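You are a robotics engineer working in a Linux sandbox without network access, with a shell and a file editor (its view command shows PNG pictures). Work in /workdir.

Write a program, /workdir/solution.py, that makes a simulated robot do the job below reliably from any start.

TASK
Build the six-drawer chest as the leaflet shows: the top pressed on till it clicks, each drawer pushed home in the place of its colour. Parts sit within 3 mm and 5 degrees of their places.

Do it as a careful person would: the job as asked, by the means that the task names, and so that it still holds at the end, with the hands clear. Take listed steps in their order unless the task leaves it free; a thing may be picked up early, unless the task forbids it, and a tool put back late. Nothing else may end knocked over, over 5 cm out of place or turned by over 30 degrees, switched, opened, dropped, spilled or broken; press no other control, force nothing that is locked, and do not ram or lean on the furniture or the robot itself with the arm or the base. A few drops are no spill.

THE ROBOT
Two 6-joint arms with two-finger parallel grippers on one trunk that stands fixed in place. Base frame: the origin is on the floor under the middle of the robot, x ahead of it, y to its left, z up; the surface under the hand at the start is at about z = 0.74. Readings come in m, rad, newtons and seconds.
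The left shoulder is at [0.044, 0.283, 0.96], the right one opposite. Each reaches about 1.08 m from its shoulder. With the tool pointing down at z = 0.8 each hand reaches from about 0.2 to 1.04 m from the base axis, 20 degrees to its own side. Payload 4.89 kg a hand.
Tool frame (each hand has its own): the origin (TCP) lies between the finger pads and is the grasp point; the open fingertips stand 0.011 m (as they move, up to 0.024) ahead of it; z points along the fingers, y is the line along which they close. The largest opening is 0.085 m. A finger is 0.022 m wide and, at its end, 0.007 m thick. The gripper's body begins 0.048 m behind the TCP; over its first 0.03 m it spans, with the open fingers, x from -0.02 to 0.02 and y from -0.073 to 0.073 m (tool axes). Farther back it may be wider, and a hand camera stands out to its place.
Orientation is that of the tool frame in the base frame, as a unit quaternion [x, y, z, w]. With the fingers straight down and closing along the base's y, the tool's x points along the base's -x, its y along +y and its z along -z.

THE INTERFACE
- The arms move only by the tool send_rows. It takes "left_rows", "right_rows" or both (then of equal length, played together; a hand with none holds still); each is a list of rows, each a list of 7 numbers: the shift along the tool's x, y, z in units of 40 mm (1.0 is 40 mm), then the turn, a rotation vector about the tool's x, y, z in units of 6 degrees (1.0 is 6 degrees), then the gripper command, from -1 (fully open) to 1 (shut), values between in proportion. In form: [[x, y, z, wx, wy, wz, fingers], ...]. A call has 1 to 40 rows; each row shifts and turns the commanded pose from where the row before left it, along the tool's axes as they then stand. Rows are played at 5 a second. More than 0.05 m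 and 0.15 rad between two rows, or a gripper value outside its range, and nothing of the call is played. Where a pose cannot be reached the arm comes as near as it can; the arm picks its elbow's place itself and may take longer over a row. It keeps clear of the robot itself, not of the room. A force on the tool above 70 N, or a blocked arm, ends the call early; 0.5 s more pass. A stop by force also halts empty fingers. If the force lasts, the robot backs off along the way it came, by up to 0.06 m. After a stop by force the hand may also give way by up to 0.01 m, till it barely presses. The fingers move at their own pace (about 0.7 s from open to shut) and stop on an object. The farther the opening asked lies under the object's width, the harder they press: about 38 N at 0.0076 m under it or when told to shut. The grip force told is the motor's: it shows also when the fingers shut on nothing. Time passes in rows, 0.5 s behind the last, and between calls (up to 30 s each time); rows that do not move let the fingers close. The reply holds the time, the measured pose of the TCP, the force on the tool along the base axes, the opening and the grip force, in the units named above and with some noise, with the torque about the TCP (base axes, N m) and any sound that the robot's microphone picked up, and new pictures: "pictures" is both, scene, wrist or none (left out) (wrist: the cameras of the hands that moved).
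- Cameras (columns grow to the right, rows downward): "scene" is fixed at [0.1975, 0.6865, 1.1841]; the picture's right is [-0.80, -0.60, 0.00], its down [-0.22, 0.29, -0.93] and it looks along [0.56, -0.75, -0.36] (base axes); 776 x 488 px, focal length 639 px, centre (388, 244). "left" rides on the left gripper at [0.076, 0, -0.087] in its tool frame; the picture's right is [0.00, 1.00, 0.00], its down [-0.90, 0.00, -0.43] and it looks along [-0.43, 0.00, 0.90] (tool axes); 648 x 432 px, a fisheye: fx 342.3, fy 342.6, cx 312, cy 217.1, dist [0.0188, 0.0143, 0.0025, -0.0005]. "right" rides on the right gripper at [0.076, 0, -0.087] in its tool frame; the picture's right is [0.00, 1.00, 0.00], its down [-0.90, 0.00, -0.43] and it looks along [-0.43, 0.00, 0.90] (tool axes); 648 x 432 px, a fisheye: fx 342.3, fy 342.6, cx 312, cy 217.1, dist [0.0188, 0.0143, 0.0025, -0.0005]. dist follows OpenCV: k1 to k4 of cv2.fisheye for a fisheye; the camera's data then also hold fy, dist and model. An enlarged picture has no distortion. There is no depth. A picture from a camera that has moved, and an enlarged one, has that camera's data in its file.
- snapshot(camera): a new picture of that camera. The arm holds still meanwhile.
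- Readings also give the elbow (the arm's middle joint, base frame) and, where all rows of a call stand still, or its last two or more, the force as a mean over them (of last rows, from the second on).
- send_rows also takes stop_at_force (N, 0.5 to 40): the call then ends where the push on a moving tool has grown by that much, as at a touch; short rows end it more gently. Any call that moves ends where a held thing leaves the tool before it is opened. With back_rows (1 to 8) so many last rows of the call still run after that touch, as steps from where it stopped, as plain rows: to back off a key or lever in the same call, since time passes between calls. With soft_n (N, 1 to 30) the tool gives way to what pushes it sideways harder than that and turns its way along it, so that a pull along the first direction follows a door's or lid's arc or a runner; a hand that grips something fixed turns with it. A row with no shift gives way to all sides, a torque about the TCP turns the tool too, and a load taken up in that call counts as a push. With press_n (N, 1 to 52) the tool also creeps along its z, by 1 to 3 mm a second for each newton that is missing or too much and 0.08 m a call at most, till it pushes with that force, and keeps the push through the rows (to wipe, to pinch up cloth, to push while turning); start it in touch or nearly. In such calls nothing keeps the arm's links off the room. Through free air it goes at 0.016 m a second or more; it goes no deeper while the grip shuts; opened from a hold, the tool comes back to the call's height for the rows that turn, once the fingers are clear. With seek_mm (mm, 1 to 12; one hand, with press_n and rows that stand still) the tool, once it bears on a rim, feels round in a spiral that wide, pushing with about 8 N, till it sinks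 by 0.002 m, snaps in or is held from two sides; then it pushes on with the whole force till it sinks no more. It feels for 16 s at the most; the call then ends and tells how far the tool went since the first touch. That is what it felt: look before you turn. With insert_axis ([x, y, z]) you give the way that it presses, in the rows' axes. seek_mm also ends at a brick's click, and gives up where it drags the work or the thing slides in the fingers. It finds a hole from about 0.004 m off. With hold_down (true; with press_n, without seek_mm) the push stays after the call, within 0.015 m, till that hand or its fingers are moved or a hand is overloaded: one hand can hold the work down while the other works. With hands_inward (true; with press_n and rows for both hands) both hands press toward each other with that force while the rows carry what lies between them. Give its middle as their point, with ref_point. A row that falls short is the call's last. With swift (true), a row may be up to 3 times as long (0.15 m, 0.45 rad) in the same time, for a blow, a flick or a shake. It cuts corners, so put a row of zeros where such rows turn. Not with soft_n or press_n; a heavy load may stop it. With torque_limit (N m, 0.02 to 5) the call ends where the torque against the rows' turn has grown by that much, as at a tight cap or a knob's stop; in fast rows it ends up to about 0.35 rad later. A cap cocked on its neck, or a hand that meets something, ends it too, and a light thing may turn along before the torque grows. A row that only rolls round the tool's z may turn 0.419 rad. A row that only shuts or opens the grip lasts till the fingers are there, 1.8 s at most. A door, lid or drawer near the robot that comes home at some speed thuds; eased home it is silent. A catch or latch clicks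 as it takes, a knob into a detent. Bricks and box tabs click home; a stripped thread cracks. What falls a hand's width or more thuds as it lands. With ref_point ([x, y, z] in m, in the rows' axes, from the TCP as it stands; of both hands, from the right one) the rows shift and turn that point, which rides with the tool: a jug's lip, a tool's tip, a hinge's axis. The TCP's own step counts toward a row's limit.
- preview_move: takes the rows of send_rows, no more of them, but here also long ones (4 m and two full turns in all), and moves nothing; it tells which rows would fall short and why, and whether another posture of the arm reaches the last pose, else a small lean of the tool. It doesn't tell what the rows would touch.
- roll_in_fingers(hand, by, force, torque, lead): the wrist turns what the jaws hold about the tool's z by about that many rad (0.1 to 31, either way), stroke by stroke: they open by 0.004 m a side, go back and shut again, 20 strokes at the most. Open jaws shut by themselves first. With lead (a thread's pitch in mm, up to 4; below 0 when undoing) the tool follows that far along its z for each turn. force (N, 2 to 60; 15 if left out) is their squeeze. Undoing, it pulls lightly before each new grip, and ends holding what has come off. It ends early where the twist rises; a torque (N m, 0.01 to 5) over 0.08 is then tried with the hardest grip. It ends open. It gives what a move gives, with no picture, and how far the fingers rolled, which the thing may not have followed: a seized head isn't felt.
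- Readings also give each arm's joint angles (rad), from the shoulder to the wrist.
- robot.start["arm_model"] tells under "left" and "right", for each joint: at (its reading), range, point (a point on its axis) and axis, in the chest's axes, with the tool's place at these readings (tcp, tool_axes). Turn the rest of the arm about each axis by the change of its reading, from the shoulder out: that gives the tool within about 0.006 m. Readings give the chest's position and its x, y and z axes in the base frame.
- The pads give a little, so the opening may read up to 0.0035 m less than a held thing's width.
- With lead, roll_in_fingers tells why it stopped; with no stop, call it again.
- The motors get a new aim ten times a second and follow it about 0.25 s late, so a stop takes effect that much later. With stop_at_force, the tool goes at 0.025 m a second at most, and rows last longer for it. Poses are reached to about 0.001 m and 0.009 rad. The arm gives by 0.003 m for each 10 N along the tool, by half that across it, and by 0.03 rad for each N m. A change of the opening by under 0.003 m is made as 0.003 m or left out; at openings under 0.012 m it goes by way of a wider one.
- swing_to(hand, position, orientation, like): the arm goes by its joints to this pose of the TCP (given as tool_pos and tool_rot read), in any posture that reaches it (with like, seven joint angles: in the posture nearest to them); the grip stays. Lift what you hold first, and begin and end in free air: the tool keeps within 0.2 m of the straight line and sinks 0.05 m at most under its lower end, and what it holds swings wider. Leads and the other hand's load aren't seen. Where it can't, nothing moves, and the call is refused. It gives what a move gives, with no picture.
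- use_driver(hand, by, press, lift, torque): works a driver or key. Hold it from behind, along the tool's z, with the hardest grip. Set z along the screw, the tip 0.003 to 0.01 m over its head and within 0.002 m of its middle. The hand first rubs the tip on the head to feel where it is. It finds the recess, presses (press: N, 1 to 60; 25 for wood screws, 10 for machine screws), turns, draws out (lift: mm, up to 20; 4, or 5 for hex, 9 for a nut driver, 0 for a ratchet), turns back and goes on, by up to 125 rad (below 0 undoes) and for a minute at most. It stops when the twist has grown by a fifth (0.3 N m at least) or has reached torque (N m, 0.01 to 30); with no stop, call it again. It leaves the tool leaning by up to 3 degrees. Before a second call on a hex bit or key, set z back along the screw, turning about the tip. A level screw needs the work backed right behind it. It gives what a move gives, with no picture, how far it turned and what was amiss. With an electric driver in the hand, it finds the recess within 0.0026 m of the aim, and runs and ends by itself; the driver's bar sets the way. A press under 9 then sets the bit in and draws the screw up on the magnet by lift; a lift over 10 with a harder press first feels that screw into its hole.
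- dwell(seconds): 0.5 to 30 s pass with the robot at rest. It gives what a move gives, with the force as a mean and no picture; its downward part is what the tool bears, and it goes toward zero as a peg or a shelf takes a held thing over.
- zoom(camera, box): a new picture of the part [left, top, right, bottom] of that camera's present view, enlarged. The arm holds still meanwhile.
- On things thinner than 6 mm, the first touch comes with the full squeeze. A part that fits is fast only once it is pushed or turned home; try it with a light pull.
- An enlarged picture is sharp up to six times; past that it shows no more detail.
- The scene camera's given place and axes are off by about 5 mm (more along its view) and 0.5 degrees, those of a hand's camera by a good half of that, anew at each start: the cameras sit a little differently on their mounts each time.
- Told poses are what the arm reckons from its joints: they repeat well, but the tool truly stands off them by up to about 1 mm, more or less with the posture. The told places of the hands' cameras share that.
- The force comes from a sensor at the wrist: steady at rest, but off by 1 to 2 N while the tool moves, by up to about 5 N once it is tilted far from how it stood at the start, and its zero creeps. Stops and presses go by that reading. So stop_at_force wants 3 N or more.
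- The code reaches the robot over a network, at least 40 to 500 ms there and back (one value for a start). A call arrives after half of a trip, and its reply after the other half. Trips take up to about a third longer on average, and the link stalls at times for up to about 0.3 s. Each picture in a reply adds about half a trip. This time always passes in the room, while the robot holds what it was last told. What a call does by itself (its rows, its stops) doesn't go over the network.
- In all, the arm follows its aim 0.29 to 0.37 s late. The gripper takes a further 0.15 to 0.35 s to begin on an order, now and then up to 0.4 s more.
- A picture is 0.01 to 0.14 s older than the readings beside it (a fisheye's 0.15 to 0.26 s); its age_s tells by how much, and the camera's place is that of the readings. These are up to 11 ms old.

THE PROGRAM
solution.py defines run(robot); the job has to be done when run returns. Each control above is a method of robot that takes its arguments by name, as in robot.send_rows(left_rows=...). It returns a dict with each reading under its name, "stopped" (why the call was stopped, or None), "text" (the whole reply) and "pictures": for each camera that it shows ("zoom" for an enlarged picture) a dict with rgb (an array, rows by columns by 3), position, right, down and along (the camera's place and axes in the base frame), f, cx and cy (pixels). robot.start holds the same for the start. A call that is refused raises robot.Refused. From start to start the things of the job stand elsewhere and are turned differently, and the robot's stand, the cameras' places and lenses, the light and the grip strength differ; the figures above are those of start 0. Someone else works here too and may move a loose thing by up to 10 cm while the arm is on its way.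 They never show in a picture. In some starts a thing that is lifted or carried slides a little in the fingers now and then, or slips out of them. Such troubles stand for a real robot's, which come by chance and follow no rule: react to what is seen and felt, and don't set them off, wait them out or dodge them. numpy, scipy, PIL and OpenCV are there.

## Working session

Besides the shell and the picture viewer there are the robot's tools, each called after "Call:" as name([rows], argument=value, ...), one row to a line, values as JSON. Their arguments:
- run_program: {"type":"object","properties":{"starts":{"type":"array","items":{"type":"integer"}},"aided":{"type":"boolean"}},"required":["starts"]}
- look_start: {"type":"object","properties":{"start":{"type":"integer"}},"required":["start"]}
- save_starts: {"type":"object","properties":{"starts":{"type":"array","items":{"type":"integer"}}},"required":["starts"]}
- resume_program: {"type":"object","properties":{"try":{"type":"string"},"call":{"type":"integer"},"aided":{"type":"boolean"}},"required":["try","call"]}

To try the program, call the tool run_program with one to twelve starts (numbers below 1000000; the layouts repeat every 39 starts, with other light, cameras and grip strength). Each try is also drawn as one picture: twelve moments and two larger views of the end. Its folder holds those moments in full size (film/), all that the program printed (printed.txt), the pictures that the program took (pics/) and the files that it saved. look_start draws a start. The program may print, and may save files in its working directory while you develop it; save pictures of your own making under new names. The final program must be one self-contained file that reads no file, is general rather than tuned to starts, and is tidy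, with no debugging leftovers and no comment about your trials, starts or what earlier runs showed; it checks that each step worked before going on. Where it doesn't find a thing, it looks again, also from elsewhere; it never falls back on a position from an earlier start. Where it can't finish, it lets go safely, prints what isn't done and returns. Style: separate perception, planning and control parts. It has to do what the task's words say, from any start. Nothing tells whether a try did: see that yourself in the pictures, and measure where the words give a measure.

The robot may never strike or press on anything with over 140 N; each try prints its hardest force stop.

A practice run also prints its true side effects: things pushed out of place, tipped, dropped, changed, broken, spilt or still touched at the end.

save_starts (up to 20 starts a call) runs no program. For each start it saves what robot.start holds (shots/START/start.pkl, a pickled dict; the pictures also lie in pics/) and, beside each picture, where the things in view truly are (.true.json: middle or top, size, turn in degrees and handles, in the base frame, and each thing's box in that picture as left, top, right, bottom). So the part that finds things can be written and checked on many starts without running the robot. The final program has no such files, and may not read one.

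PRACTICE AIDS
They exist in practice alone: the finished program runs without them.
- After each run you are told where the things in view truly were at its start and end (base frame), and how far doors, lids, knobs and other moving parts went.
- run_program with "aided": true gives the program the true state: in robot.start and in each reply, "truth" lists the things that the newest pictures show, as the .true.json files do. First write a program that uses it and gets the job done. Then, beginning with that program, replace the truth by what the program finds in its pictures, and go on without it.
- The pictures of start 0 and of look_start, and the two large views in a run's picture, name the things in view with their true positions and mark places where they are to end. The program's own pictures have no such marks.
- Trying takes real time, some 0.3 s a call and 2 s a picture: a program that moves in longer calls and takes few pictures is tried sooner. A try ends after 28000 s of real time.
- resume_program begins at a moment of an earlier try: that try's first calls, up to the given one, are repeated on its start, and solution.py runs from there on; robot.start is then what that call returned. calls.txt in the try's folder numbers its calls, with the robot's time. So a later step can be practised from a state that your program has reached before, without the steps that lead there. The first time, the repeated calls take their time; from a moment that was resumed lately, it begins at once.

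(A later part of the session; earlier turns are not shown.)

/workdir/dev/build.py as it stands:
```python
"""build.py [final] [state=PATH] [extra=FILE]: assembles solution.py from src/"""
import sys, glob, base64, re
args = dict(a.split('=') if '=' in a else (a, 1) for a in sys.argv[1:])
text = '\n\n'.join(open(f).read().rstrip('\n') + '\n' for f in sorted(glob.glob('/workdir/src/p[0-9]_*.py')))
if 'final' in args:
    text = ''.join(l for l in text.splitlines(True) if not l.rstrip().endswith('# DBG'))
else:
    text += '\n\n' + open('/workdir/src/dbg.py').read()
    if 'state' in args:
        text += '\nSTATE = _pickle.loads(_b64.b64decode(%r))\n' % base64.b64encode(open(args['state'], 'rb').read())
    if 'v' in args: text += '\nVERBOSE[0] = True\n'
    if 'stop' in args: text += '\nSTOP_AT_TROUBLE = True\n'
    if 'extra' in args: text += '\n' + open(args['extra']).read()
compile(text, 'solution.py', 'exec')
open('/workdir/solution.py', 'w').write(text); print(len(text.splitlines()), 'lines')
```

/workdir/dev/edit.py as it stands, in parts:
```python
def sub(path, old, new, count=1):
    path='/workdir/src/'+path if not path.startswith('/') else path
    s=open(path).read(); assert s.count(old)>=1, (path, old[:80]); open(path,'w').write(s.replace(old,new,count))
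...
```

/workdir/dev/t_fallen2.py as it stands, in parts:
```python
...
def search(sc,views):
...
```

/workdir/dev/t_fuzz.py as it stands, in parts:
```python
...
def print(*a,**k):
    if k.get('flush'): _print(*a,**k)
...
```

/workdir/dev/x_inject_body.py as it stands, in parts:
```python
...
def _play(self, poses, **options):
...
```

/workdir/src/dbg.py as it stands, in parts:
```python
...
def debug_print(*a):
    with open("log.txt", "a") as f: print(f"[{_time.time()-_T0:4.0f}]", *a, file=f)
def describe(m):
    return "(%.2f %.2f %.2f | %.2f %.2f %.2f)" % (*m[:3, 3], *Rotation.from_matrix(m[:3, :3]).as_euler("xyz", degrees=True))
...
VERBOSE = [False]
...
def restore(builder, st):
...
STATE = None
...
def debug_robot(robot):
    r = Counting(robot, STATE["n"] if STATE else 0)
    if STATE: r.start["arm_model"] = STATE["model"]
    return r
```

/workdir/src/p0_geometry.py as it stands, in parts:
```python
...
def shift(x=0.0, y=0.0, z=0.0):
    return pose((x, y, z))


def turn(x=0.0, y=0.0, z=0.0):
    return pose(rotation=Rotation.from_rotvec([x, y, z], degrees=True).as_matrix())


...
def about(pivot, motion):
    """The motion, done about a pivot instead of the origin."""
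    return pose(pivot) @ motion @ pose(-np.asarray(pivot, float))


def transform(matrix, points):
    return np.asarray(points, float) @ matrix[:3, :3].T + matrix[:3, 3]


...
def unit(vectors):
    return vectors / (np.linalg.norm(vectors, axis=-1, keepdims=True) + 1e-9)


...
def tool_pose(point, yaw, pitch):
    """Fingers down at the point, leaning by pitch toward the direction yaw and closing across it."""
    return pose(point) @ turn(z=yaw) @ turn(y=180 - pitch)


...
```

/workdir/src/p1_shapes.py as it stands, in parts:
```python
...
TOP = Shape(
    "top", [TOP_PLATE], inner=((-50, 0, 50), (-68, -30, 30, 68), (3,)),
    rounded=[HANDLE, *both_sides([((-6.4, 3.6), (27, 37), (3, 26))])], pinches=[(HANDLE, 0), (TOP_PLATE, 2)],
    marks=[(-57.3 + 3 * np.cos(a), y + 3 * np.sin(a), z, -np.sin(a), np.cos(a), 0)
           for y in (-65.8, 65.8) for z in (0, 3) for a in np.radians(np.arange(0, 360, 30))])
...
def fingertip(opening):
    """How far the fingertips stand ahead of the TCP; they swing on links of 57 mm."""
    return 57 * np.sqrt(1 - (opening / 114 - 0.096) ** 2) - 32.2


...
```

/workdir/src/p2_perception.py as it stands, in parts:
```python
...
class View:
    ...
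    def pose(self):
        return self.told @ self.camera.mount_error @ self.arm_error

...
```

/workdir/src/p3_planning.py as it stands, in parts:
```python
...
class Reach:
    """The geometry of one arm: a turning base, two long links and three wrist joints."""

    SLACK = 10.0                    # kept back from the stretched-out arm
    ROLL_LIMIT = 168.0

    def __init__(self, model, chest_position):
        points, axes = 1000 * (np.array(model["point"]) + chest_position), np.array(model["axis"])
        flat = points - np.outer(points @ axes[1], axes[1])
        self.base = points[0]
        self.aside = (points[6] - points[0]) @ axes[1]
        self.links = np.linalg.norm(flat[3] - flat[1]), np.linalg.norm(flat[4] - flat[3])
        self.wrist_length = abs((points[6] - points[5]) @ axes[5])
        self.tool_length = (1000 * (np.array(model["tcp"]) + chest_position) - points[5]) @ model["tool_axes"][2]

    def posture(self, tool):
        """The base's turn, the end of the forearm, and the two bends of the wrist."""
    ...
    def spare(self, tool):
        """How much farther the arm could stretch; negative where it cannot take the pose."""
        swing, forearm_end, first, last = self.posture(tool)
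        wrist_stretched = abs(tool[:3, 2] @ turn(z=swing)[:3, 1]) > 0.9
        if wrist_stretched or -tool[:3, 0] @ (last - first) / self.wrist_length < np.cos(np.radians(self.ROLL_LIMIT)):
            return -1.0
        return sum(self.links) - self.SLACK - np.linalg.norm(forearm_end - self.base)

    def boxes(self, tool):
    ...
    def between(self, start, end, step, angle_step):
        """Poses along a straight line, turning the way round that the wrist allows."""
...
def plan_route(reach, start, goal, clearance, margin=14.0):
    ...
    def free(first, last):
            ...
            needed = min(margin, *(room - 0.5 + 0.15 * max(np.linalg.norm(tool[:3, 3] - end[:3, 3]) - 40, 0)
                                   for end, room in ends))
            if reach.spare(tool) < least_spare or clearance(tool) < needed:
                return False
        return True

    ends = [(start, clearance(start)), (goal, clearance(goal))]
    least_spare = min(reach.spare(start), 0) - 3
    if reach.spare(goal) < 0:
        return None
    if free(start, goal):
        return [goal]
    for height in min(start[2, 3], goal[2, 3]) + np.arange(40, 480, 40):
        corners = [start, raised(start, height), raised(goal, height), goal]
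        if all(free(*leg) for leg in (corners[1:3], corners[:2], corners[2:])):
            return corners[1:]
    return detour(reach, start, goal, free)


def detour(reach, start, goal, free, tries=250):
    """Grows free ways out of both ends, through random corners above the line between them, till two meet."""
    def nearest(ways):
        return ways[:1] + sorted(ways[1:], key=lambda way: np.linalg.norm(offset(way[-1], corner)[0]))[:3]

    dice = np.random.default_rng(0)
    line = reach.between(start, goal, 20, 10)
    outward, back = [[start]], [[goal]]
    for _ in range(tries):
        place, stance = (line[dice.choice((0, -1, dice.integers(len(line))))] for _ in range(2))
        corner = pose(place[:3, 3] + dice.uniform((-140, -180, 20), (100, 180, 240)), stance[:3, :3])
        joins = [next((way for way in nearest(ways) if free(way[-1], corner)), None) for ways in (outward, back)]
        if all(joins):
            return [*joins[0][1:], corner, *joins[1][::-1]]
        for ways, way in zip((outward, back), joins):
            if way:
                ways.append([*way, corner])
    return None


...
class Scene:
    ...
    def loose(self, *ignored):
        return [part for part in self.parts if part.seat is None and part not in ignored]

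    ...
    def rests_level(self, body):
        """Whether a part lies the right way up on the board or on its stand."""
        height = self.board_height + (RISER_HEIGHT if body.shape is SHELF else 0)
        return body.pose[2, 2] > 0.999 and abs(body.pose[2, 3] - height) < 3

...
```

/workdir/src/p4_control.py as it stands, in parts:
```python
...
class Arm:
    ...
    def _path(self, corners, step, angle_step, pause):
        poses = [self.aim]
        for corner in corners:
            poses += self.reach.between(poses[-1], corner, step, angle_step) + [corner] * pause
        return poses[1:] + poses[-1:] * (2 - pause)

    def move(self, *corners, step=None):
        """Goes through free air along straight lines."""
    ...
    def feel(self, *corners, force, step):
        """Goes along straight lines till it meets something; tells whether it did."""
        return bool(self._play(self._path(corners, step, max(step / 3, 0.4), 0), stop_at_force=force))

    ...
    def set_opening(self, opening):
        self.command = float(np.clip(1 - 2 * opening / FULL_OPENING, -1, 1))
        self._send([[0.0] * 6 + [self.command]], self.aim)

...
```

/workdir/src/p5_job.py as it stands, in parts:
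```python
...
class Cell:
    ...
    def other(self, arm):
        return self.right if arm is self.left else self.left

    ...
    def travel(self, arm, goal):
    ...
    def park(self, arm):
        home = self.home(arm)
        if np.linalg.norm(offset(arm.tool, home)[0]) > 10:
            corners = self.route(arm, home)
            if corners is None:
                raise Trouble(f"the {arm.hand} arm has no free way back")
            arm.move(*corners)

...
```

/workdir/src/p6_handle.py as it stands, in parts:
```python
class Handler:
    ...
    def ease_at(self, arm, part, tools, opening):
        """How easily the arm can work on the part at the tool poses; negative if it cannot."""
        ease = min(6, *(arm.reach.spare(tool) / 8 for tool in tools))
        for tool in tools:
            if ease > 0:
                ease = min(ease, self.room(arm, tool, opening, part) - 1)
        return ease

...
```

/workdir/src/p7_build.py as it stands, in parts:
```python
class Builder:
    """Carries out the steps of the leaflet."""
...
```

View /workdir/runs/021_start0/film.png

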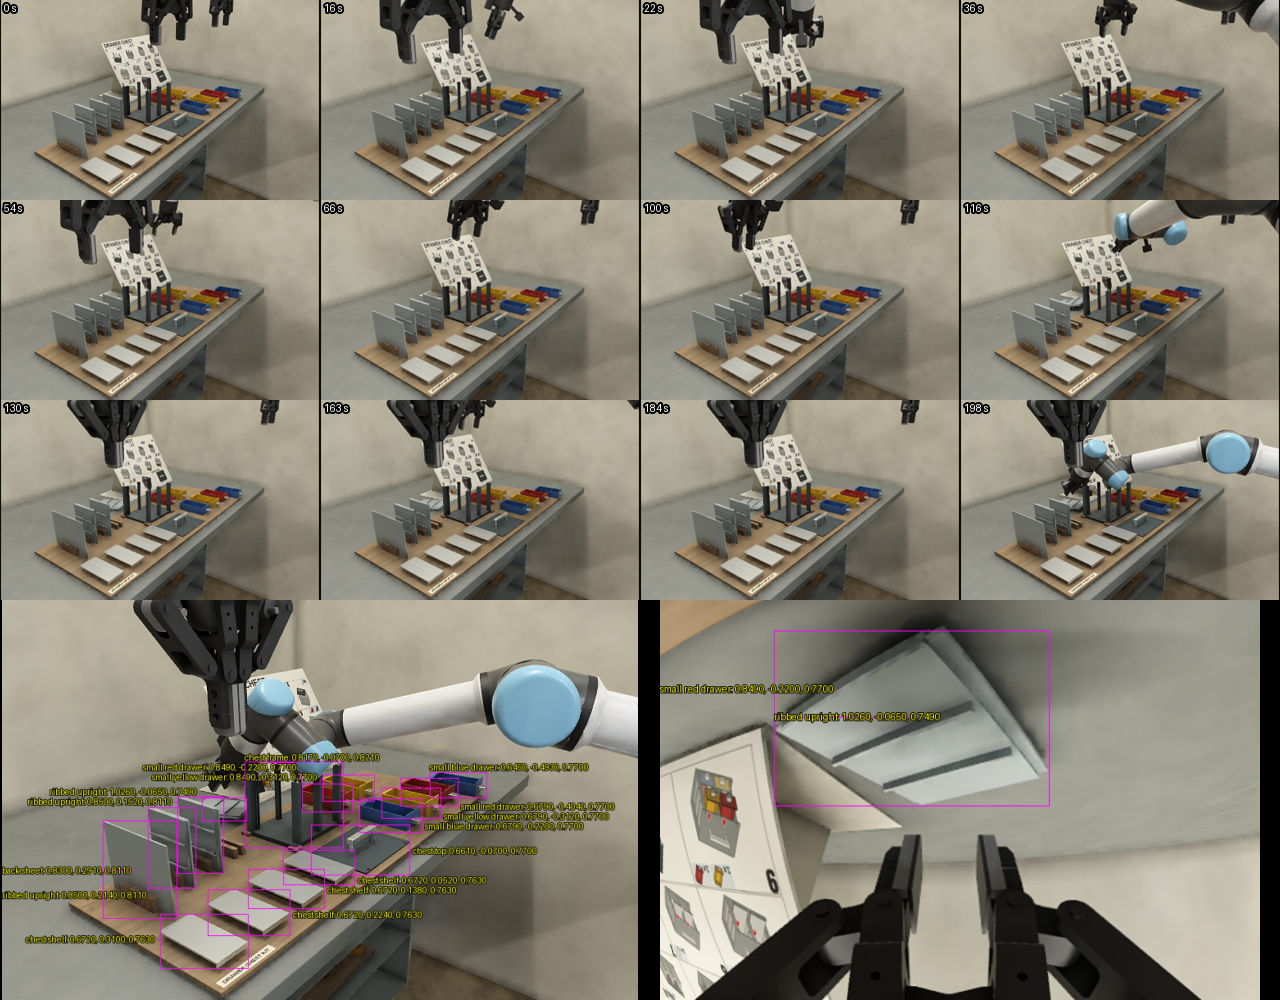

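```bash
cd /workdir; python3 - <<'E'
import cv2,glob,numpy as np
ims=[]
for r in ('016_start10','016_start11','016_start3','016_start4','016_start1','014_start4'):
    im=cv2.imread(f'runs/{r}/film.png'); im=im[600:1000]
    ims.append(cv2.resize(im,(960,300)))
cv2.imwrite('/tmp/m.png',np.vstack([np.hstack(ims[i:i+2]) for i in (0,2,4)]))
E
cat runs/016_start{10,11,3,4,1}/printed.txt | cut -c1-200
```

```text
25 the upright slipped out of the left hand [ -1.  66. 150.]
Not seen so far: upright
Not seen so far: upright
Not seen so far: upright
Not seen so far: upright
lifts 26
18 the upright slipped out of the left hand [ 19. 163. 174.]
Not seen so far: upright
Not seen so far: upright
Not seen so far: upright
Not seen so far: upright
lifts 19
6 the upright slipped out of the left hand [ 36. 159.  55.]
16 the shelf slipped out of the left hand [-196.  191.   89.]
lifts 30
12 the upright slipped out of the left hand [ 33. 282.  54.]
16 the shelf slipped out of the left hand [-200.  380.   66.]
17 the top slipped out of the right hand [-25.   1. 175.]
Not seen so far: shelf
Not seen so far: shelf
18 the upright slipped out of the left hand [ 44. 283.  52.]
Not seen so far: shelf
Not seen so far: top
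Not seen so far: top
Not seen so far: top
Not seen so far: top
lifts 24
22 the shelf slipped out of the left hand [-196.   96.  101.]
lifts 30
```

View /tmp/m.png

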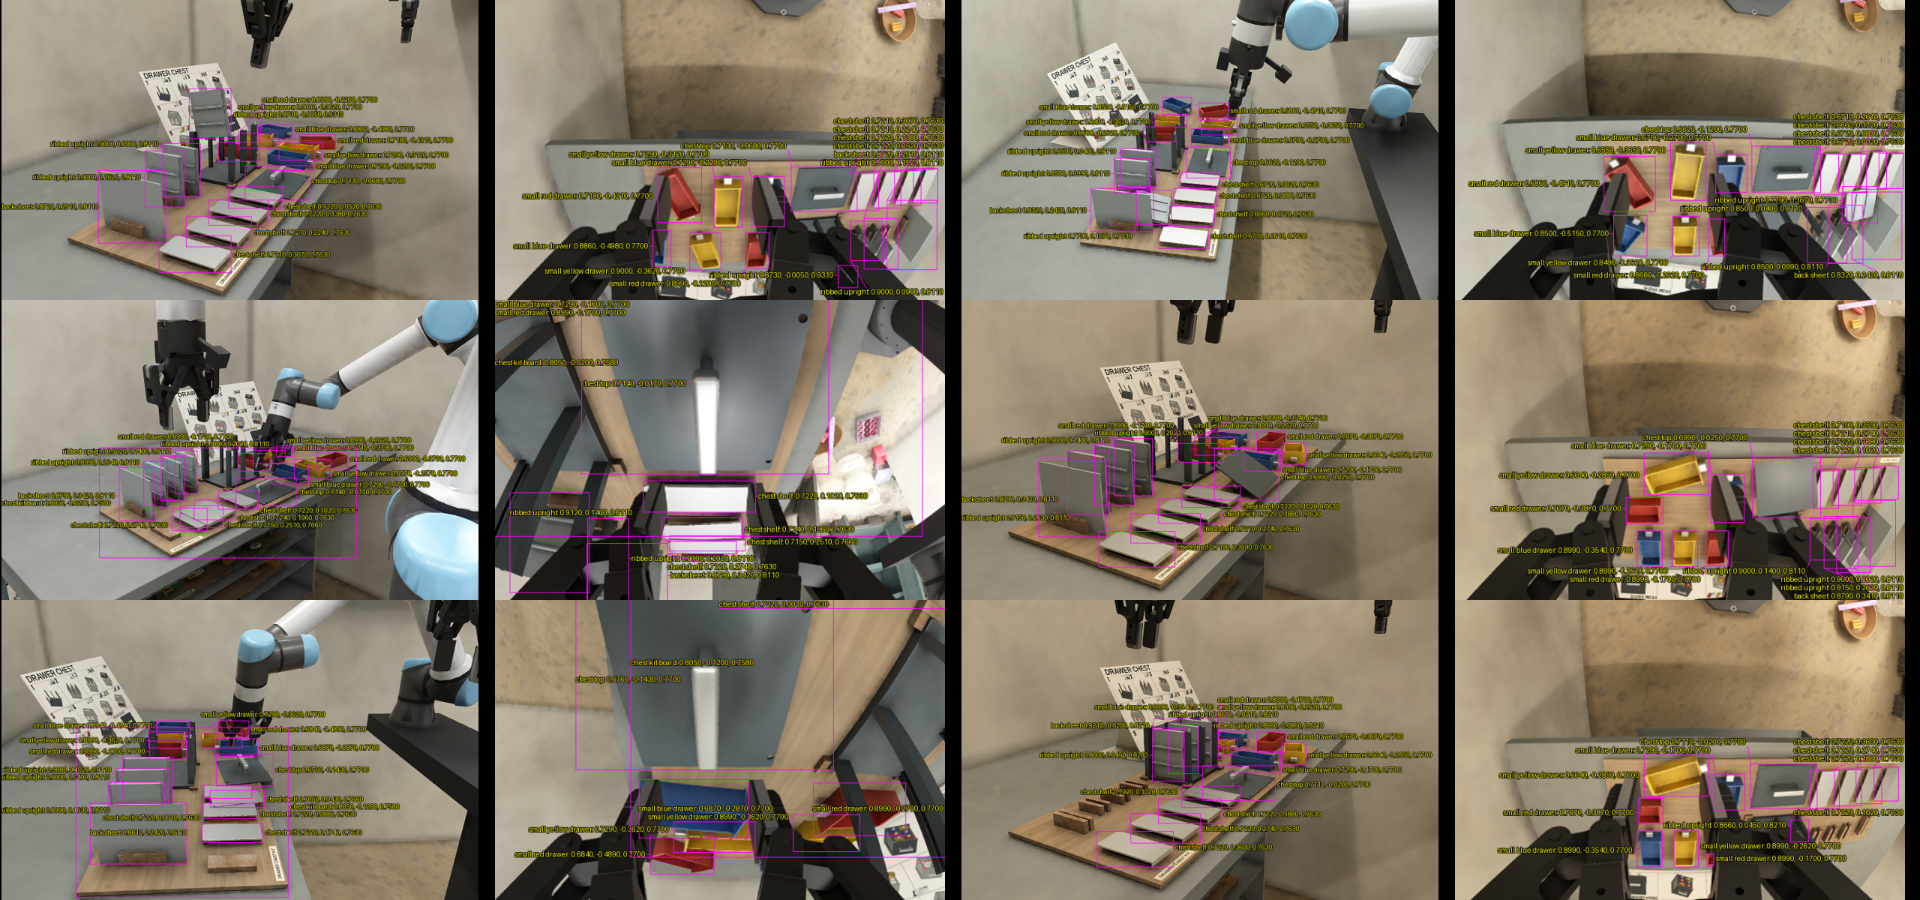

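```bash
cd /workdir; cat dev/edit.py; python3 - <<'E'
import sys; sys.path.insert(0,'dev')
from edit import *
sub('p3_planning.py','''    SLACK = 10.0                    # kept back from the stretched-out arm
    ROLL_LIMIT = 168.0
''','''    SLACK = 10.0                    # kept back from the stretched-out arm
    BEND_LIMIT = 67.0               # how far the tool may lean out of the arm's plane
    ROLL_LIMIT = 170.0
''')
sub('p3_planning.py','''        """How much farther the arm could stretch; negative where it cannot take the pose."""
        swing, forearm_end, first, last = self.posture(tool)
        wrist_stretched = abs(tool[:3, 2] @ turn(z=swing)[:3, 1]) > 0.9
        if wrist_stretched or -tool[:3, 0] @ (last - first) / self.wrist_length < np.cos(np.radians(self.ROLL_LIMIT)):
            return -1.0
        return sum(self.links) - self.SLACK - np.linalg.norm(forearm_end - self.base)
''','''        """How much farther the arm could stretch or its wrist turn, at 5 mm a degree; negative beyond its limits."""
        swing, forearm_end, first, last = self.posture(tool)
        bend = np.degrees(np.arcsin(min(abs(tool[:3, 2] @ turn(z=swing)[:3, 1]), 1)))
        roll = np.degrees(np.arccos(-tool[:3, 0] @ unit(last - first)))
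        return min(sum(self.links) - self.SLACK - np.linalg.norm(forearm_end - self.base),
                   5 * (self.BEND_LIMIT - bend), 5 * (self.ROLL_LIMIT - roll))
''')
sub('p3_planning.py','''    if reach.spare(goal) < 0:
        return None
    if free(start, goal):''','''    if reach.spare(goal) < 0 or ends[1][1] < -2:
        return None
    if free(start, goal):''')
sub('p3_planning.py','''    line = reach.between(start, goal, 20, 10)
    outward, back = [[start]], [[goal]]
    for _ in range(tries):
        place, stance = (line[dice.choice((0, -1, dice.integers(len(line))))] for _ in range(2))
        corner = pose(place[:3, 3] + dice.uniform((-140, -180, 20), (100, 180, 240)), stance[:3, :3])
''','''    line = reach.between(start, goal, 20, 10)
    outward, back = [[start]], [[goal]]
    for _ in range(tries):
        place, stance = (line[dice.choice((0, -1, dice.integers(len(line))))] for _ in range(2))
        righting = Rotation.align_vectors([(0, 0, -1)], [stance[:3, 2]])[0] ** dice.choice((0, 0, 0.5, 1))
        corner = pose(place[:3, 3] + dice.uniform((-140, -180, 20), (100, 180, 240)), righting.as_matrix() @ stance[:3, :3])
''')
E
python3 -c "import scipy;print(scipy.__version__)"
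cat > dev/x_drag.py <<'E'
def run(robot):
    robot = debug_robot(robot); b = Builder(robot); restore(b, STATE); cell, sc, h = b.cell, b.scene, b.handler
    VERBOSE[0] = True
    def drag(part, spot, way, angle, force):
        def tool(yaw, pitch): return tool_pose(spot, yaw, pitch) @ shift(11 * np.sign(pitch), 0, -fingertip(24))
        ways = [(arm, tool(y, p)) for arm in cell.arms.values() for y in range(-60, 70, 15) for p in (5, 15, 25, 35)]
        eases = [h.ease_at(arm, part, [shift(z=30) @ t, t, pose(way) @ about(spot, turn(z=angle)) @ t], 24) for arm, t in ways]
        arm, t = ways[np.argmax(eases)]; debug_print(max(eases), arm.hand, describe(t))
        if max(eases) < 0: return
        cell.park(cell.other(arm)); arm.set_opening(24); cell.travel(arm, shift(z=30) @ t)
        arm.feel(shift(z=-4) @ t, force=4, step=3)
        arm.feel(shift(z=-4) @ arm.aim, force=force, step=0.5); start = arm.aim
        for k in (0.25, 0.5, 0.75, 1):
            arm._play(arm._path([pose(k * np.array(way)) @ about(spot, turn(z=k * angle)) @ start], 3, 2, 0))
        arm.move(shift(z=40) @ arm.aim, step=10)
    part = next(p for p in sc.loose() if not sc.rests_level(p))
    drag(part, transform(part.pose, (0, -4.5, 17)), (-15, 30, 0), 0, 4)
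    part = next(p for p in sc.loose() if p.shape is TOP)
    drag(part, transform(part.pose, (-35, 0, 3)), (-20, 0, 0), 0, 4)
E
python3 dev/build.py extra=dev/x_drag.py state=runs/018_start0/state_0081.pkl
```

```text
def sub(path, old, new, count=1):
    path='/workdir/src/'+path if not path.startswith('/') else path
    s=open(path).read(); assert s.count(old)>=1, (path, old[:80]); open(path,'w').write(s.replace(old,new,count))
def between(path, first, last, new):
    path='/workdir/src/'+path if not path.startswith('/') else path
    s=open(path).read(); a=s.index(first); b=s.index(last,a) if last else len(s); open(path,'w').write(s[:a]+new+s[b:])
1.16.1
2347 lines
```

Call:
resume_program(try="018_start0", call=81)

```text
start 0: the program ran to its end; ended at 216 s after 12 calls; force stops 0; side effects: none; picture: runs/022_start0/film.png
truly, at the start (base frame, m): ribbed upright middle [0.85, 0.09, 0.811], turned -90.0 degrees; ribbed upright middle [0.85, 0.152, 0.811], turned -90.0 degrees; ribbed upright middle [0.85, 0.214, 0.811], turned -90.0 degrees; back sheet middle [0.83, 0.291, 0.811], turned 0.0 degrees; chest shelf middle [0.672, 0.052, 0.763], turned -90.0 degrees; chest shelf middle [0.672, 0.138, 0.763], turned -90.0 degrees; chest shelf middle [0.672, 0.224, 0.763], turned -90.0 degrees; chest shelf middle [0.672, 0.31, 0.763], turned -90.0 degrees; small yellow drawer middle [0.849, -0.312, 0.77], turned -90.0 degrees; small blue drawer middle [0.679, -0.22, 0.77], turned -90.0 degrees; small blue drawer middle [0.644, -0.493, 0.77], turned -84.0 degrees; small red drawer middle [0.849, -0.22, 0.77], turned -90.0 degrees; small red drawer middle [0.679, -0.404, 0.77], turned -90.0 degrees; small yellow drawer middle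 [0.679, -0.312, 0.77], turned -90.0 degrees; chest top middle [0.661, -0.07, 0.77], turned -90.0 degrees; chest frame middle [0.816, -0.07, 0.821], turned -90.0 degrees
truly, at the end (base frame, m): ribbed upright middle [1.026, -0.065, 0.749], turned 173.0 degrees; ribbed upright middle [0.85, 0.152, 0.811], turned -90.0 degrees; ribbed upright middle [0.85, 0.214, 0.811], turned -90.0 degrees; back sheet middle [0.83, 0.291, 0.811], turned 0.0 degrees; chest shelf middle [0.672, 0.052, 0.763], turned -90.0 degrees; chest shelf middle [0.672, 0.138, 0.763], turned -90.0 degrees; chest shelf middle [0.672, 0.224, 0.763], turned -90.0 degrees; chest shelf middle [0.672, 0.31, 0.763], turned -90.0 degrees; small yellow drawer middle [0.849, -0.312, 0.77], turned -90.0 degrees; small blue drawer middle [0.679, -0.22, 0.77], turned -90.0 degrees; small blue drawer middle [0.644, -0.493, 0.77], turned -84.0 degrees; small red drawer middle [0.849, -0.22, 0.77], turned -90.0 degrees; small red drawer middle [0.679, -0.404, 0.77], turned -90.0 degrees; small yellow drawer middle [0.679, -0.312, 0.77], turned -90.0 degrees; chest top middle [0.661, -0.07, 0.77], turned -90.0 degrees; chest kit board middle [0.755, -0.07, 0.758], turned -90.0 degrees
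```

```bash
cd /workdir; cut -c1-200 runs/022_start0/log.txt
```

```text
[   4] -0.08558191089128131 right (968.07 -74.31 770.95 | 180.00 25.00 165.00)
[   4] 0.8812042066537795 left (619.78 -81.02 778.97 | -180.00 5.00 -120.00)
[   9]     #84 t=198 right [ 469.9 -348.7 1119.8] err [-0.1  0.9 -0.2] [ 0.1 -0.1  0.2] F [-0.3 -0.2 -0.2] T [-0.07, 0.07, 0.02] gap 85.2 | 
[  10]     #85 t=199 left [ 470.1  429.9 1119.2] err [ 0.2 -0.5 -0.6] [ 0.1 -0.  -0.3] F [ 0.4  0.1 -0.5] T [-0.02, 0.03, 0.0] gap 24.0 | 
[  13]     #86 t=203 left [619.7 -82.  809.6] err [-0.1 -1.   0.6] [-0.2  0.  -0.1] F [ 0.7 -0.4 -0.3] T [-0.04, 0.03, 0.02] gap 24.0 | 
[  16]     #87 t=206 left [620.2 -81.4 778.9] err [0. 0. 0.] [0. 0. 0.] F [0.5 0.2 0.3] T [0.0, 0.05, 0.04] gap 24.0 | stopped in row 13 (left hand): the force on the tool changed by as much as was as
[  19]     #88 t=208 left [620.2 -81.4 778.9] err [0. 0. 0.] [0. 0. 0.] F [0.3 0.2 0.5] T [-0.01, 0.03, 0.03] gap 24.0 | stopped in row 5 (left hand): the force on the tool changed by as much as was a
[  21]     #89 t=210 left [615.3 -81.4 779.4] err [0.1 0.  0.5] [-0.  -0.2  0. ] F [ 0.7 -0.2 -0.3] T [0.07, 0.08, 0.02] gap 24.0 | 
[  23]     #90 t=211 left [610.1 -81.2 779.1] err [-0.1  0.2  0.2] [-0.  -0.2  0. ] F [ 0.8 -0.  -0.3] T [0.03, 0.12, 0.02] gap 24.0 | 
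[  24]     #91 t=212 left [606.  -81.2 779. ] err [0.8 0.2 0.1] [-0.  -0.2  0. ] F [ 0.7 -0.3 -0.5] T [0.1, 0.1, 0.02] gap 24.0 | 
[  26]     #92 t=214 left [600.7 -81.  779.1] err [0.5 0.4 0.2] [-0.  -0.2  0. ] F [ 0.9  0.1 -0.2] T [0.02, 0.1, 0.01] gap 24.0 | 
[  27]     #93 t=216 left [600.1 -81.3 819. ] err [-0.1  0.1  0.1] [-0.  -0.2  0. ] F [ 0.2  0.1 -0.8] T [0.02, 0.04, 0.0] gap 24.0 | 
```

```bash
cd /workdir; sed -i 's/if max(eases) < 0: return/if max(eases) < -0.2: return/; s/arm.feel(shift(z=-4) @ arm.aim, force=force, step=0.5); start = arm.aim/start = shift(z=-2.5) @ arm.aim; arm._play([start] * 3)/' dev/x_drag.py; python3 dev/build.py extra=dev/x_drag.py state=runs/018_start0/state_0081.pkl
```

```text
2347 lines
```

Call:
resume_program(try="018_start0", call=81)

```text
start 0: the program ran to its end; ended at 234 s after 21 calls; force stops 0; side effects: none; picture: runs/023_start0/film.png
truly, at the start (base frame, m): ribbed upright middle [0.85, 0.09, 0.811], turned -90.0 degrees; ribbed upright middle [0.85, 0.152, 0.811], turned -90.0 degrees; ribbed upright middle [0.85, 0.214, 0.811], turned -90.0 degrees; back sheet middle [0.83, 0.291, 0.811], turned 0.0 degrees; chest shelf middle [0.672, 0.052, 0.763], turned -90.0 degrees; chest shelf middle [0.672, 0.138, 0.763], turned -90.0 degrees; chest shelf middle [0.672, 0.224, 0.763], turned -90.0 degrees; chest shelf middle [0.672, 0.31, 0.763], turned -90.0 degrees; small yellow drawer middle [0.849, -0.312, 0.77], turned -90.0 degrees; small blue drawer middle [0.679, -0.22, 0.77], turned -90.0 degrees; small blue drawer middle [0.644, -0.493, 0.77], turned -84.0 degrees; small red drawer middle [0.849, -0.22, 0.77], turned -90.0 degrees; small red drawer middle [0.679, -0.404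, 0.77], turned -90.0 degrees; small yellow drawer middle [0.679, -0.312, 0.77], turned -90.0 degrees; chest top middle [0.661, -0.07, 0.77], turned -90.0 degrees; chest frame middle [0.816, -0.07, 0.821], turned -90.0 degrees
truly, at the end (base frame, m): ribbed upright middle [1.014, -0.036, 0.749], turned -160.0 degrees; ribbed upright middle [0.85, 0.152, 0.811], turned -90.0 degrees; ribbed upright middle [0.85, 0.214, 0.811], turned -90.0 degrees; back sheet middle [0.83, 0.291, 0.811], turned 0.0 degrees; chest shelf middle [0.672, 0.052, 0.763], turned -90.0 degrees; chest shelf middle [0.672, 0.138, 0.763], turned -90.0 degrees; chest shelf middle [0.672, 0.224, 0.763], turned -90.0 degrees; chest shelf middle [0.672, 0.31, 0.763], turned -90.0 degrees; small yellow drawer middle [0.849, -0.312, 0.77], turned -90.0 degrees; small blue drawer middle [0.679, -0.22, 0.77], turned -90.0 degrees; small blue drawer middle [0.644, -0.493, 0.77], turned -84.0 degrees; small red drawer middle [0.849, -0.22, 0.77], turned -90.0 degrees; small red drawer middle [0.679, -0.404, 0.77], turned -90.0 degrees; small yellow drawer middle [0.679, -0.312, 0.77], turned -90.0 degrees; chest top middle [0.661, -0.07, 0.77], turned -90.0 degrees; chest kit board middle [0.755, -0.07, 0.758], turned -90.0 degrees
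```

```bash
cd /workdir; cut -c1-170 runs/023_start0/log.txt
```

```text
[   3] -0.08558191089128131 right (968.07 -74.31 770.95 | 180.00 25.00 165.00)
[   5]     #84 t=196 right [ 869.5  -10.7 1039.5] err [-0.3 -0.2 -0. ] [ 0.   0.1 -0.2] F [-0.3  0.4  0.9] T [-0.04, 0.0, 0.06] gap 24.0 | 
[   8]     #85 t=198 right [968.6 -74.2 800.6] err [ 0.5  0.1 -0.4] [-0.1 -0.1  0.2] F [0.7 0.6 0.4] T [-0.12, 0.03, 0.0] gap 24.0 | 
[  10]     #86 t=201 right [968.6 -74.  776.5] err [0. 0. 0.] [0. 0. 0.] F [0.7 0.3 2.2] T [-0.07, 0.09, 0.01] gap 24.0 | stopped in row 11 (right hand): the force on the
[  12]     #87 t=202 right [968.5 -73.9 776.3] err [-0.1  0.1  2.3] [-0.1 -0.1 -0.1] F [-0.9 -0.6  5.4] T [-0.02, 0.07, 0.05] gap 24.0 | 
[  13]     #88 t=204 right [965.7 -67.3 776.2] err [ 0.9 -0.8  2.2] [-0.  -0.2  0. ] F [ 1.2 -1.6  5.3] T [0.04, 0.02, 0.06] gap 24.0 | 
[  16]     #89 t=205 right [961.4 -60.  776.3] err [ 0.3 -1.   2.3] [ 0.1 -0.2 -0. ] F [ 0.4 -1.4  4.4] T [0.02, 0.04, 0.03] gap 24.0 | 
[  18]     #90 t=207 right [956.5 -52.2 776.3] err [-0.9 -0.7  2.3] [-0.  -0.1  0. ] F [0.7 0.1 3.9] T [-0.01, 0.0, 0.02] gap 24.0 | 
[  20]     #91 t=209 right [954.1 -45.1 776.2] err [ 0.5 -1.1  2.2] [-0.2 -0.1 -0.2] F [ 1.4 -2.9  4.8] T [0.03, 0.05, 0.13] gap 24.0 | 
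[  23]     #92 t=210 right [953.1 -44.1 813.4] err [-0.5 -0.1 -0.6] [-0.1 -0.1 -0.6] F [-1.2 -2.2 -1.4] T [-0.03, -0.22, 0.28] gap 24.0 | 
[  23] 0.8812042066537795 left (619.78 -81.02 778.97 | -180.00 5.00 -120.00)
[  29]     #93 t=216 right [ 470.2 -347.2 1123.2] err [0.2 2.4 3.2] [0.5 0.1 0.1] F [-0.5  0.  -0. ] T [0.0, 0.02, 0.03] gap 24.0 | 
[  30]     #94 t=217 left [ 470.1  429.9 1119.3] err [ 0.2 -0.5 -0.5] [ 0.1 -0.  -0.3] F [ 0.5 -0.1 -0. ] T [0.03, 0.09, 0.02] gap 24.0 | 
[  33]     #95 t=221 left [620.6 -81.9 808.9] err [ 0.8 -0.9 -0.1] [-0.2  0.3 -0.1] F [ 0.9 -0.6 -0.4] T [-0.01, 0.09, 0.02] gap 24.0 | 
[  35]     #96 t=224 left [621.3 -81.5 779.1] err [0. 0. 0.] [0. 0. 0.] F [ 0.4 -0.1  0.5] T [0.06, 0.08, 0.03] gap 24.0 | stopped in row 13 (left hand): the force on the
[  37]     #97 t=226 left [621.3 -81.5 779. ] err [0.  0.  2.4] [ 0.1  0.1 -0. ] F [-0.4  0.6  4.1] T [0.02, 0.09, 0.04] gap 24.0 | 
[  39]     #98 t=227 left [618.  -81.3 779. ] err [1.7 0.2 2.4] [ 0.3  0.  -0. ] F [2.9 0.8 5.1] T [0.14, 0.06, 0.04] gap 24.0 | 
[  41]     #99 t=229 left [612.4 -81.  778.7] err [1.1 0.5 2.1] [ 0.5  0.  -0.1] F [3.  0.3 4.4] T [-0.03, 0.0, 0.06] gap 24.5 | 
[  44]     #100 t=230 left [607.8 -80.9 779. ] err [1.5 0.6 2.4] [ 0.4 -0.  -0.1] F [2.6 0.2 2.9] T [-0.03, 0.1, 0.06] gap 24.0 | 
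[  46]     #101 t=232 left [603.1 -81.2 779. ] err [1.8 0.3 2.4] [ 0.4 -0.  -0.1] F [2.8 0.5 3.4] T [-0.06, 0.06, 0.05] gap 24.0 | 
[  48]     #102 t=234 left [601.3 -80.8 816.5] err [ 0.   0.7 -0.1] [-0.  0. -0.] F [ 0.4  0.1 -0.6] T [0.0, 0.05, 0.0] gap 24.0 | 
```

```bash
cd /workdir; python3 - <<'E'
import re,glob
for f in sorted(glob.glob('runs/01[3-8]*/log.txt')):
    for l in open(f):
        m=re.search(r'candidate drawer (.*)\[(.*)\]',l)
        if m:
            v=list(map(float,m[2].split()))
            if 0.6<max(v)<0.83: print(f.split('/')[1],m[1][:24],v)
E
echo; grep -h -A4 "STEP the back sheet" runs/015_start{4,5,6}/log.txt | grep -o "gap [0-9.]*" | sort | uniq -c; grep -h "#.*gap [0-4]\.[0-9] " runs/015_start{4,5,6}/log.txt | grep -o "gap [0-9.]*" | sort | uniq -c; cat dev/t_seat.py
```

```text
014_start3 (895.91 -338.92 753.26 | [0.82, 0.66, 0.66]
014_start3 (895.64 -338.70 753.47 | [0.82, 0.68, 0.68]
014_start4 (768.45 -433.73 752.57 | [0.82, 0.67, 0.67]
014_start4 (768.32 -433.90 752.77 | [0.81, 0.65, 0.65]
014_start4 (768.42 -433.71 752.55 | [0.8, 0.63, 0.63]
014_start4 (768.41 -433.69 752.55 | [0.63, 0.8, 0.8]
014_start4 (768.39 -433.71 752.55 | [0.61, 0.8, 0.8]
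014_start4 (768.39 -433.70 752.56 | [0.8, 0.65, 0.6]
014_start4 (768.36 -433.68 752.56 | [0.8, 0.63, 0.6]
014_start4 (768.30 -433.78 752.63 | [0.79, 0.64, 0.64]
014_start4 (768.30 -433.76 752.64 | [0.65, 0.79, 0.79]
014_start4 (768.28 -433.78 752.64 | [0.79, 0.64, 0.61]
014_start4 (764.82 -328.55 751.88 | [0.62, 0.63, 0.65]
014_start4 (768.28 -433.76 752.65 | [0.6, 0.79, 0.79]
014_start4 (768.51 -433.76 752.61 | [0.8, 0.66, 0.66]
014_start4 (768.30 -433.84 752.63 | [0.8, 0.64, 0.64]
014_start4 (768.30 -433.82 752.62 | [0.64, 0.8, 0.8]
014_start4 (768.37 -433.71 752.64 | [0.81, 0.64, 0.62]
014_start5 (940.26 -453.11 753.06 | [0.79, 0.65, 0.65]
014_start5 (940.26 -453.09 753.07 | [0.65, 0.79, 0.79]
014_start5 (940.22 -453.07 753.09 | [0.8, 0.65, 0.65]
014_start5 (940.27 -452.97 753.14 | [0.81, 0.67, 0.67]
014_start5 (940.45 -452.92 753.11 | [0.8, 0.69, 0.69]
014_start5 (940.45 -452.90 753.11 | [0.69, 0.8, 0.8]
014_start5 (940.51 -452.90 753.09 | [0.8, 0.69, 0.69]
014_start5 (940.27 -453.13 753.28 | [0.79, 0.68, 0.68]
014_start5 (940.26 -453.11 753.29 | [0.68, 0.79, 0.79]
014_start5 (940.32 -453.11 753.27 | [0.79, 0.68, 0.68]
014_start5 (940.41 -453.41 752.73 | [0.77, 0.68, 0.68]
014_start5 (940.39 -453.39 752.75 | [0.68, 0.77, 0.77]
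014_start5 (940.36 -453.39 752.77 | [0.77, 0.68, 0.67]
014_start5 (940.31 -453.36 752.95 | [0.79, 0.68, 0.68]
014_start5 (940.32 -453.38 752.94 | [0.68, 0.79, 0.79]
014_start5 (940.25 -453.35 752.99 | [0.79, 0.69, 0.69]
015_start12 (943.70 -469.91 752.76 | [0.78, 0.66, 0.66]
015_start12 (943.69 -469.93 752.75 | [0.66, 0.78, 0.78]
015_start12 (943.68 -469.98 752.76 | [0.58, 0.57, 0.78]
015_start12 (898.42 -570.90 752.79 | [0.61, 0.65, 0.59]
015_start12 (943.74 -469.91 752.73 | [0.66, 0.78, 0.78]
015_start13 (881.24 -451.66 752.80 | [0.76, 0.63, 0.63]
015_start13 (881.23 -451.64 752.80 | [0.63, 0.76, 0.76]
015_start13 (881.25 -451.72 752.78 | [0.63, 0.76, 0.76]
015_start13 (880.94 -451.86 752.91 | [0.77, 0.64, 0.62]
015_start13 (880.93 -451.83 752.92 | [0.63, 0.77, 0.77]
015_start13 (867.83 -321.92 752.18 | [0.62, 0.57, 0.56]
015_start13 (867.72 -321.91 752.25 | [0.62, 0.57, 0.55]
015_start4 (768.81 -434.08 753.43 | [0.8, 0.64, 0.64]
015_start5 (940.45 -453.14 753.15 | [0.78, 0.67, 0.67]
015_start5 (940.45 -453.12 753.15 | [0.67, 0.78, 0.78]
015_start5 (955.00 -346.52 753.59 | [0.62, 0.65, 0.67]
015_start5 (940.70 -453.13 753.43 | [0.8, 0.67, 0.67]
015_start5 (940.71 -453.11 753.43 | [0.67, 0.79, 0.79]
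015_start5 (940.66 -453.10 753.46 | [0.67, 0.8, 0.8]
015_start5 (940.76 -453.12 753.41 | [0.79, 0.67, 0.67]
015_start5 (955.52 -346.42 753.60 | [0.65, 0.66, 0.66]
015_start9 (939.18 -448.73 752.69 | [0.78, 0.65, 0.65]
015_start9 (939.20 -448.76 752.67 | [0.65, 0.79, 0.78]
015_start9 (939.19 -448.79 752.67 | [0.78, 0.65, 0.65]
015_start9 (939.17 -448.80 752.68 | [0.65, 0.78, 0.78]
015_start9 (939.25 -448.75 752.65 | [0.65, 0.78, 0.78]
016_start3 (895.60 -338.56 753.24 | [0.82, 0.66, 0.66]
016_start3 (895.63 -338.72 753.03 | [0.82, 0.65, 0.66]
016_start4 (768.89 -433.81 753.25 | [0.81, 0.63, 0.63]
016_start4 (768.79 -433.79 753.18 | [0.82, 0.66, 0.66]
016_start4 (768.73 -433.80 753.51 | [0.81, 0.66, 0.65]
016_start4 (768.84 -433.85 753.34 | [0.82, 0.67, 0.67]
016_start4 (768.66 -434.03 753.16 | [0.81, 0.65, 0.65]
016_start9 (939.26 -449.02 752.70 | [0.78, 0.65, 0.65]
016_start9 (939.28 -449.04 752.68 | [0.65, 0.78, 0.78]
016_start9 (939.25 -449.07 752.67 | [0.78, 0.64, 0.65]
016_start9 (939.26 -449.09 752.69 | [0.65, 0.78, 0.78]
016_start9 (939.16 -449.01 752.74 | [0.65, 0.78, 0.78]
017_start12 (943.43 -470.01 753.00 | [0.77, 0.65, 0.66]
017_start12 (943.44 -470.03 752.99 | [0.65, 0.77, 0.77]
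017_start12 (943.46 -469.95 753.00 | [0.63, 0.77, 0.77]
017_start12 (898.52 -571.58 752.22 | [0.63, 0.66, 0.57]
017_start13 (881.54 -451.43 752.59 | [0.75, 0.63, 0.64]
017_start13 (881.55 -451.44 752.59 | [0.64, 0.75, 0.76]
017_start13 (881.56 -451.49 752.57 | [0.64, 0.76, 0.75]
017_start14 (694.12 -357.79 753.83 | [0.82, 0.7, 0.67]
017_start14 (884.36 -492.58 752.31 | [0.74, 0.62, 0.62]
017_start14 (884.36 -492.59 752.31 | [0.62, 0.74, 0.74]
017_start16 (856.55 -501.64 754.14 | [0.79, 0.68, 0.68]
017_start16 (856.54 -501.66 754.14 | [0.68, 0.79, 0.79]
017_start16 (860.54 -496.46 754.39 | [0.65, 0.63, 0.64]
017_start16 (856.49 -501.62 754.16 | [0.79, 0.68, 0.68]
017_start16 (856.49 -501.69 754.15 | [0.79, 0.66, 0.58]
017_start16 (856.53 -501.60 754.14 | [0.68, 0.79, 0.79]
017_start5 (940.10 -453.76 753.22 | [0.8, 0.66, 0.67]
018_start0 (595.03 -497.83 752.40 | [0.8, 0.7, 0.7]
018_start1 (948.35 -362.45 753.27 | [0.67, 0.7, 0.61]
018_start12 (943.53 -470.05 752.33 | [0.78, 0.67, 0.67]
018_start12 (943.64 -469.99 752.39 | [0.77, 0.67, 0.67]
018_start12 (943.56 -470.00 752.38 | [0.77, 0.65, 0.66]
018_start12 (943.44 -470.03 752.29 | [0.78, 0.65, 0.65]
018_start12 (943.45 -470.13 752.12 | [0.76, 0.66, 0.66]
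018_start12 (943.66 -469.96 752.05 | [0.77, 0.65, 0.65]
018_start12 (943.80 -469.89 752.02 | [0.77, 0.67, 0.67]
018_start13 (881.75 -451.71 753.29 | [0.75, 0.64, 0.63]
018_start13 (881.54 -451.56 753.19 | [0.76, 0.64, 0.63]
018_start13 (881.78 -451.92 753.32 | [0.75, 0.64, 0.64]
018_start14 (694.00 -357.55 754.09 | [0.69, 0.82, 0.82]
018_start14 (884.46 -492.08 752.70 | [0.75, 0.63, 0.61]
018_start14 (694.19 -357.55 754.53 | [0.8, 0.67, 0.67]
018_start14 (884.71 -492.10 752.74 | [0.74, 0.62, 0.62]
018_start14 (694.28 -357.69 754.56 | [0.81, 0.66, 0.66]
018_start14 (884.94 -492.20 752.63 | [0.75, 0.65, 0.65]
018_start5 (940.35 -453.06 753.20 | [0.79, 0.67, 0.67]
018_start5 (940.59 -453.12 753.18 | [0.79, 0.68, 0.67]

      4 gap 0.0
      1 gap 2.3
      1 gap 2.4
      1 gap 2.7
"""t_seat.py RUN...: replays the seat checks with the present model"""
exec(open('/workdir/dev/replay.py').read())
def debug_print(*a): pass
def reseat(sc):
    steps=leaflet_steps(sc.colours)
    for p in sc.built_in():
        p.seat=min((s for s in steps if s.shape is p.shape),key=lambda s:np.linalg.norm(s.seat[:3,3]-p.seat[:3,3])).seat
    sc.move_frame(sc.frame.pose); return {s.title:s for s in steps}
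def cases(run,kinds):
    ev=[e for e in events(run) if e['kind']=='seat']
    for i,e in enumerate(ev):
        if not any(k in e['name'] for k in kinds): continue
        sc,cams,st,bodies=load_state(run,e['prev']); steps=reseat(sc); step=steps[e['title']]
        part=bodies[st['arms'][held_by(st)][3]]
        first=i==0 or ev[i-1]['title']!=e['title']
        yield e,sc,part,step,views_of(run,e,cams),first
if __name__=='__main__':
  for run in sys.argv[1:]:
    for e,sc,part,step,views,first in cases(run,('drawer','shelf')):
        if first: continue
        seat=sc.frame.pose@step.seat
        chest,seen=sc.chest(part),Body(part.shape,seat)
        r=fit_inserted(seen,step.seat,step.outward,[0,*range(0,72,8)],chest,views,sc.loose(part))
        prof=[support(Body(part.shape,chest.pose@step.seat@shift(x,0,0)),views,[chest],least=0.08) for x in (-6,-4,-2,0,2,4,6)]
        print(run[-1],e['title'][4:].ljust(20),'%.2f'%r,describe(inverse(chest.pose@step.seat)@seen.pose),np.round(prof,2),'lum',int(views[0].rgb.mean()))
```

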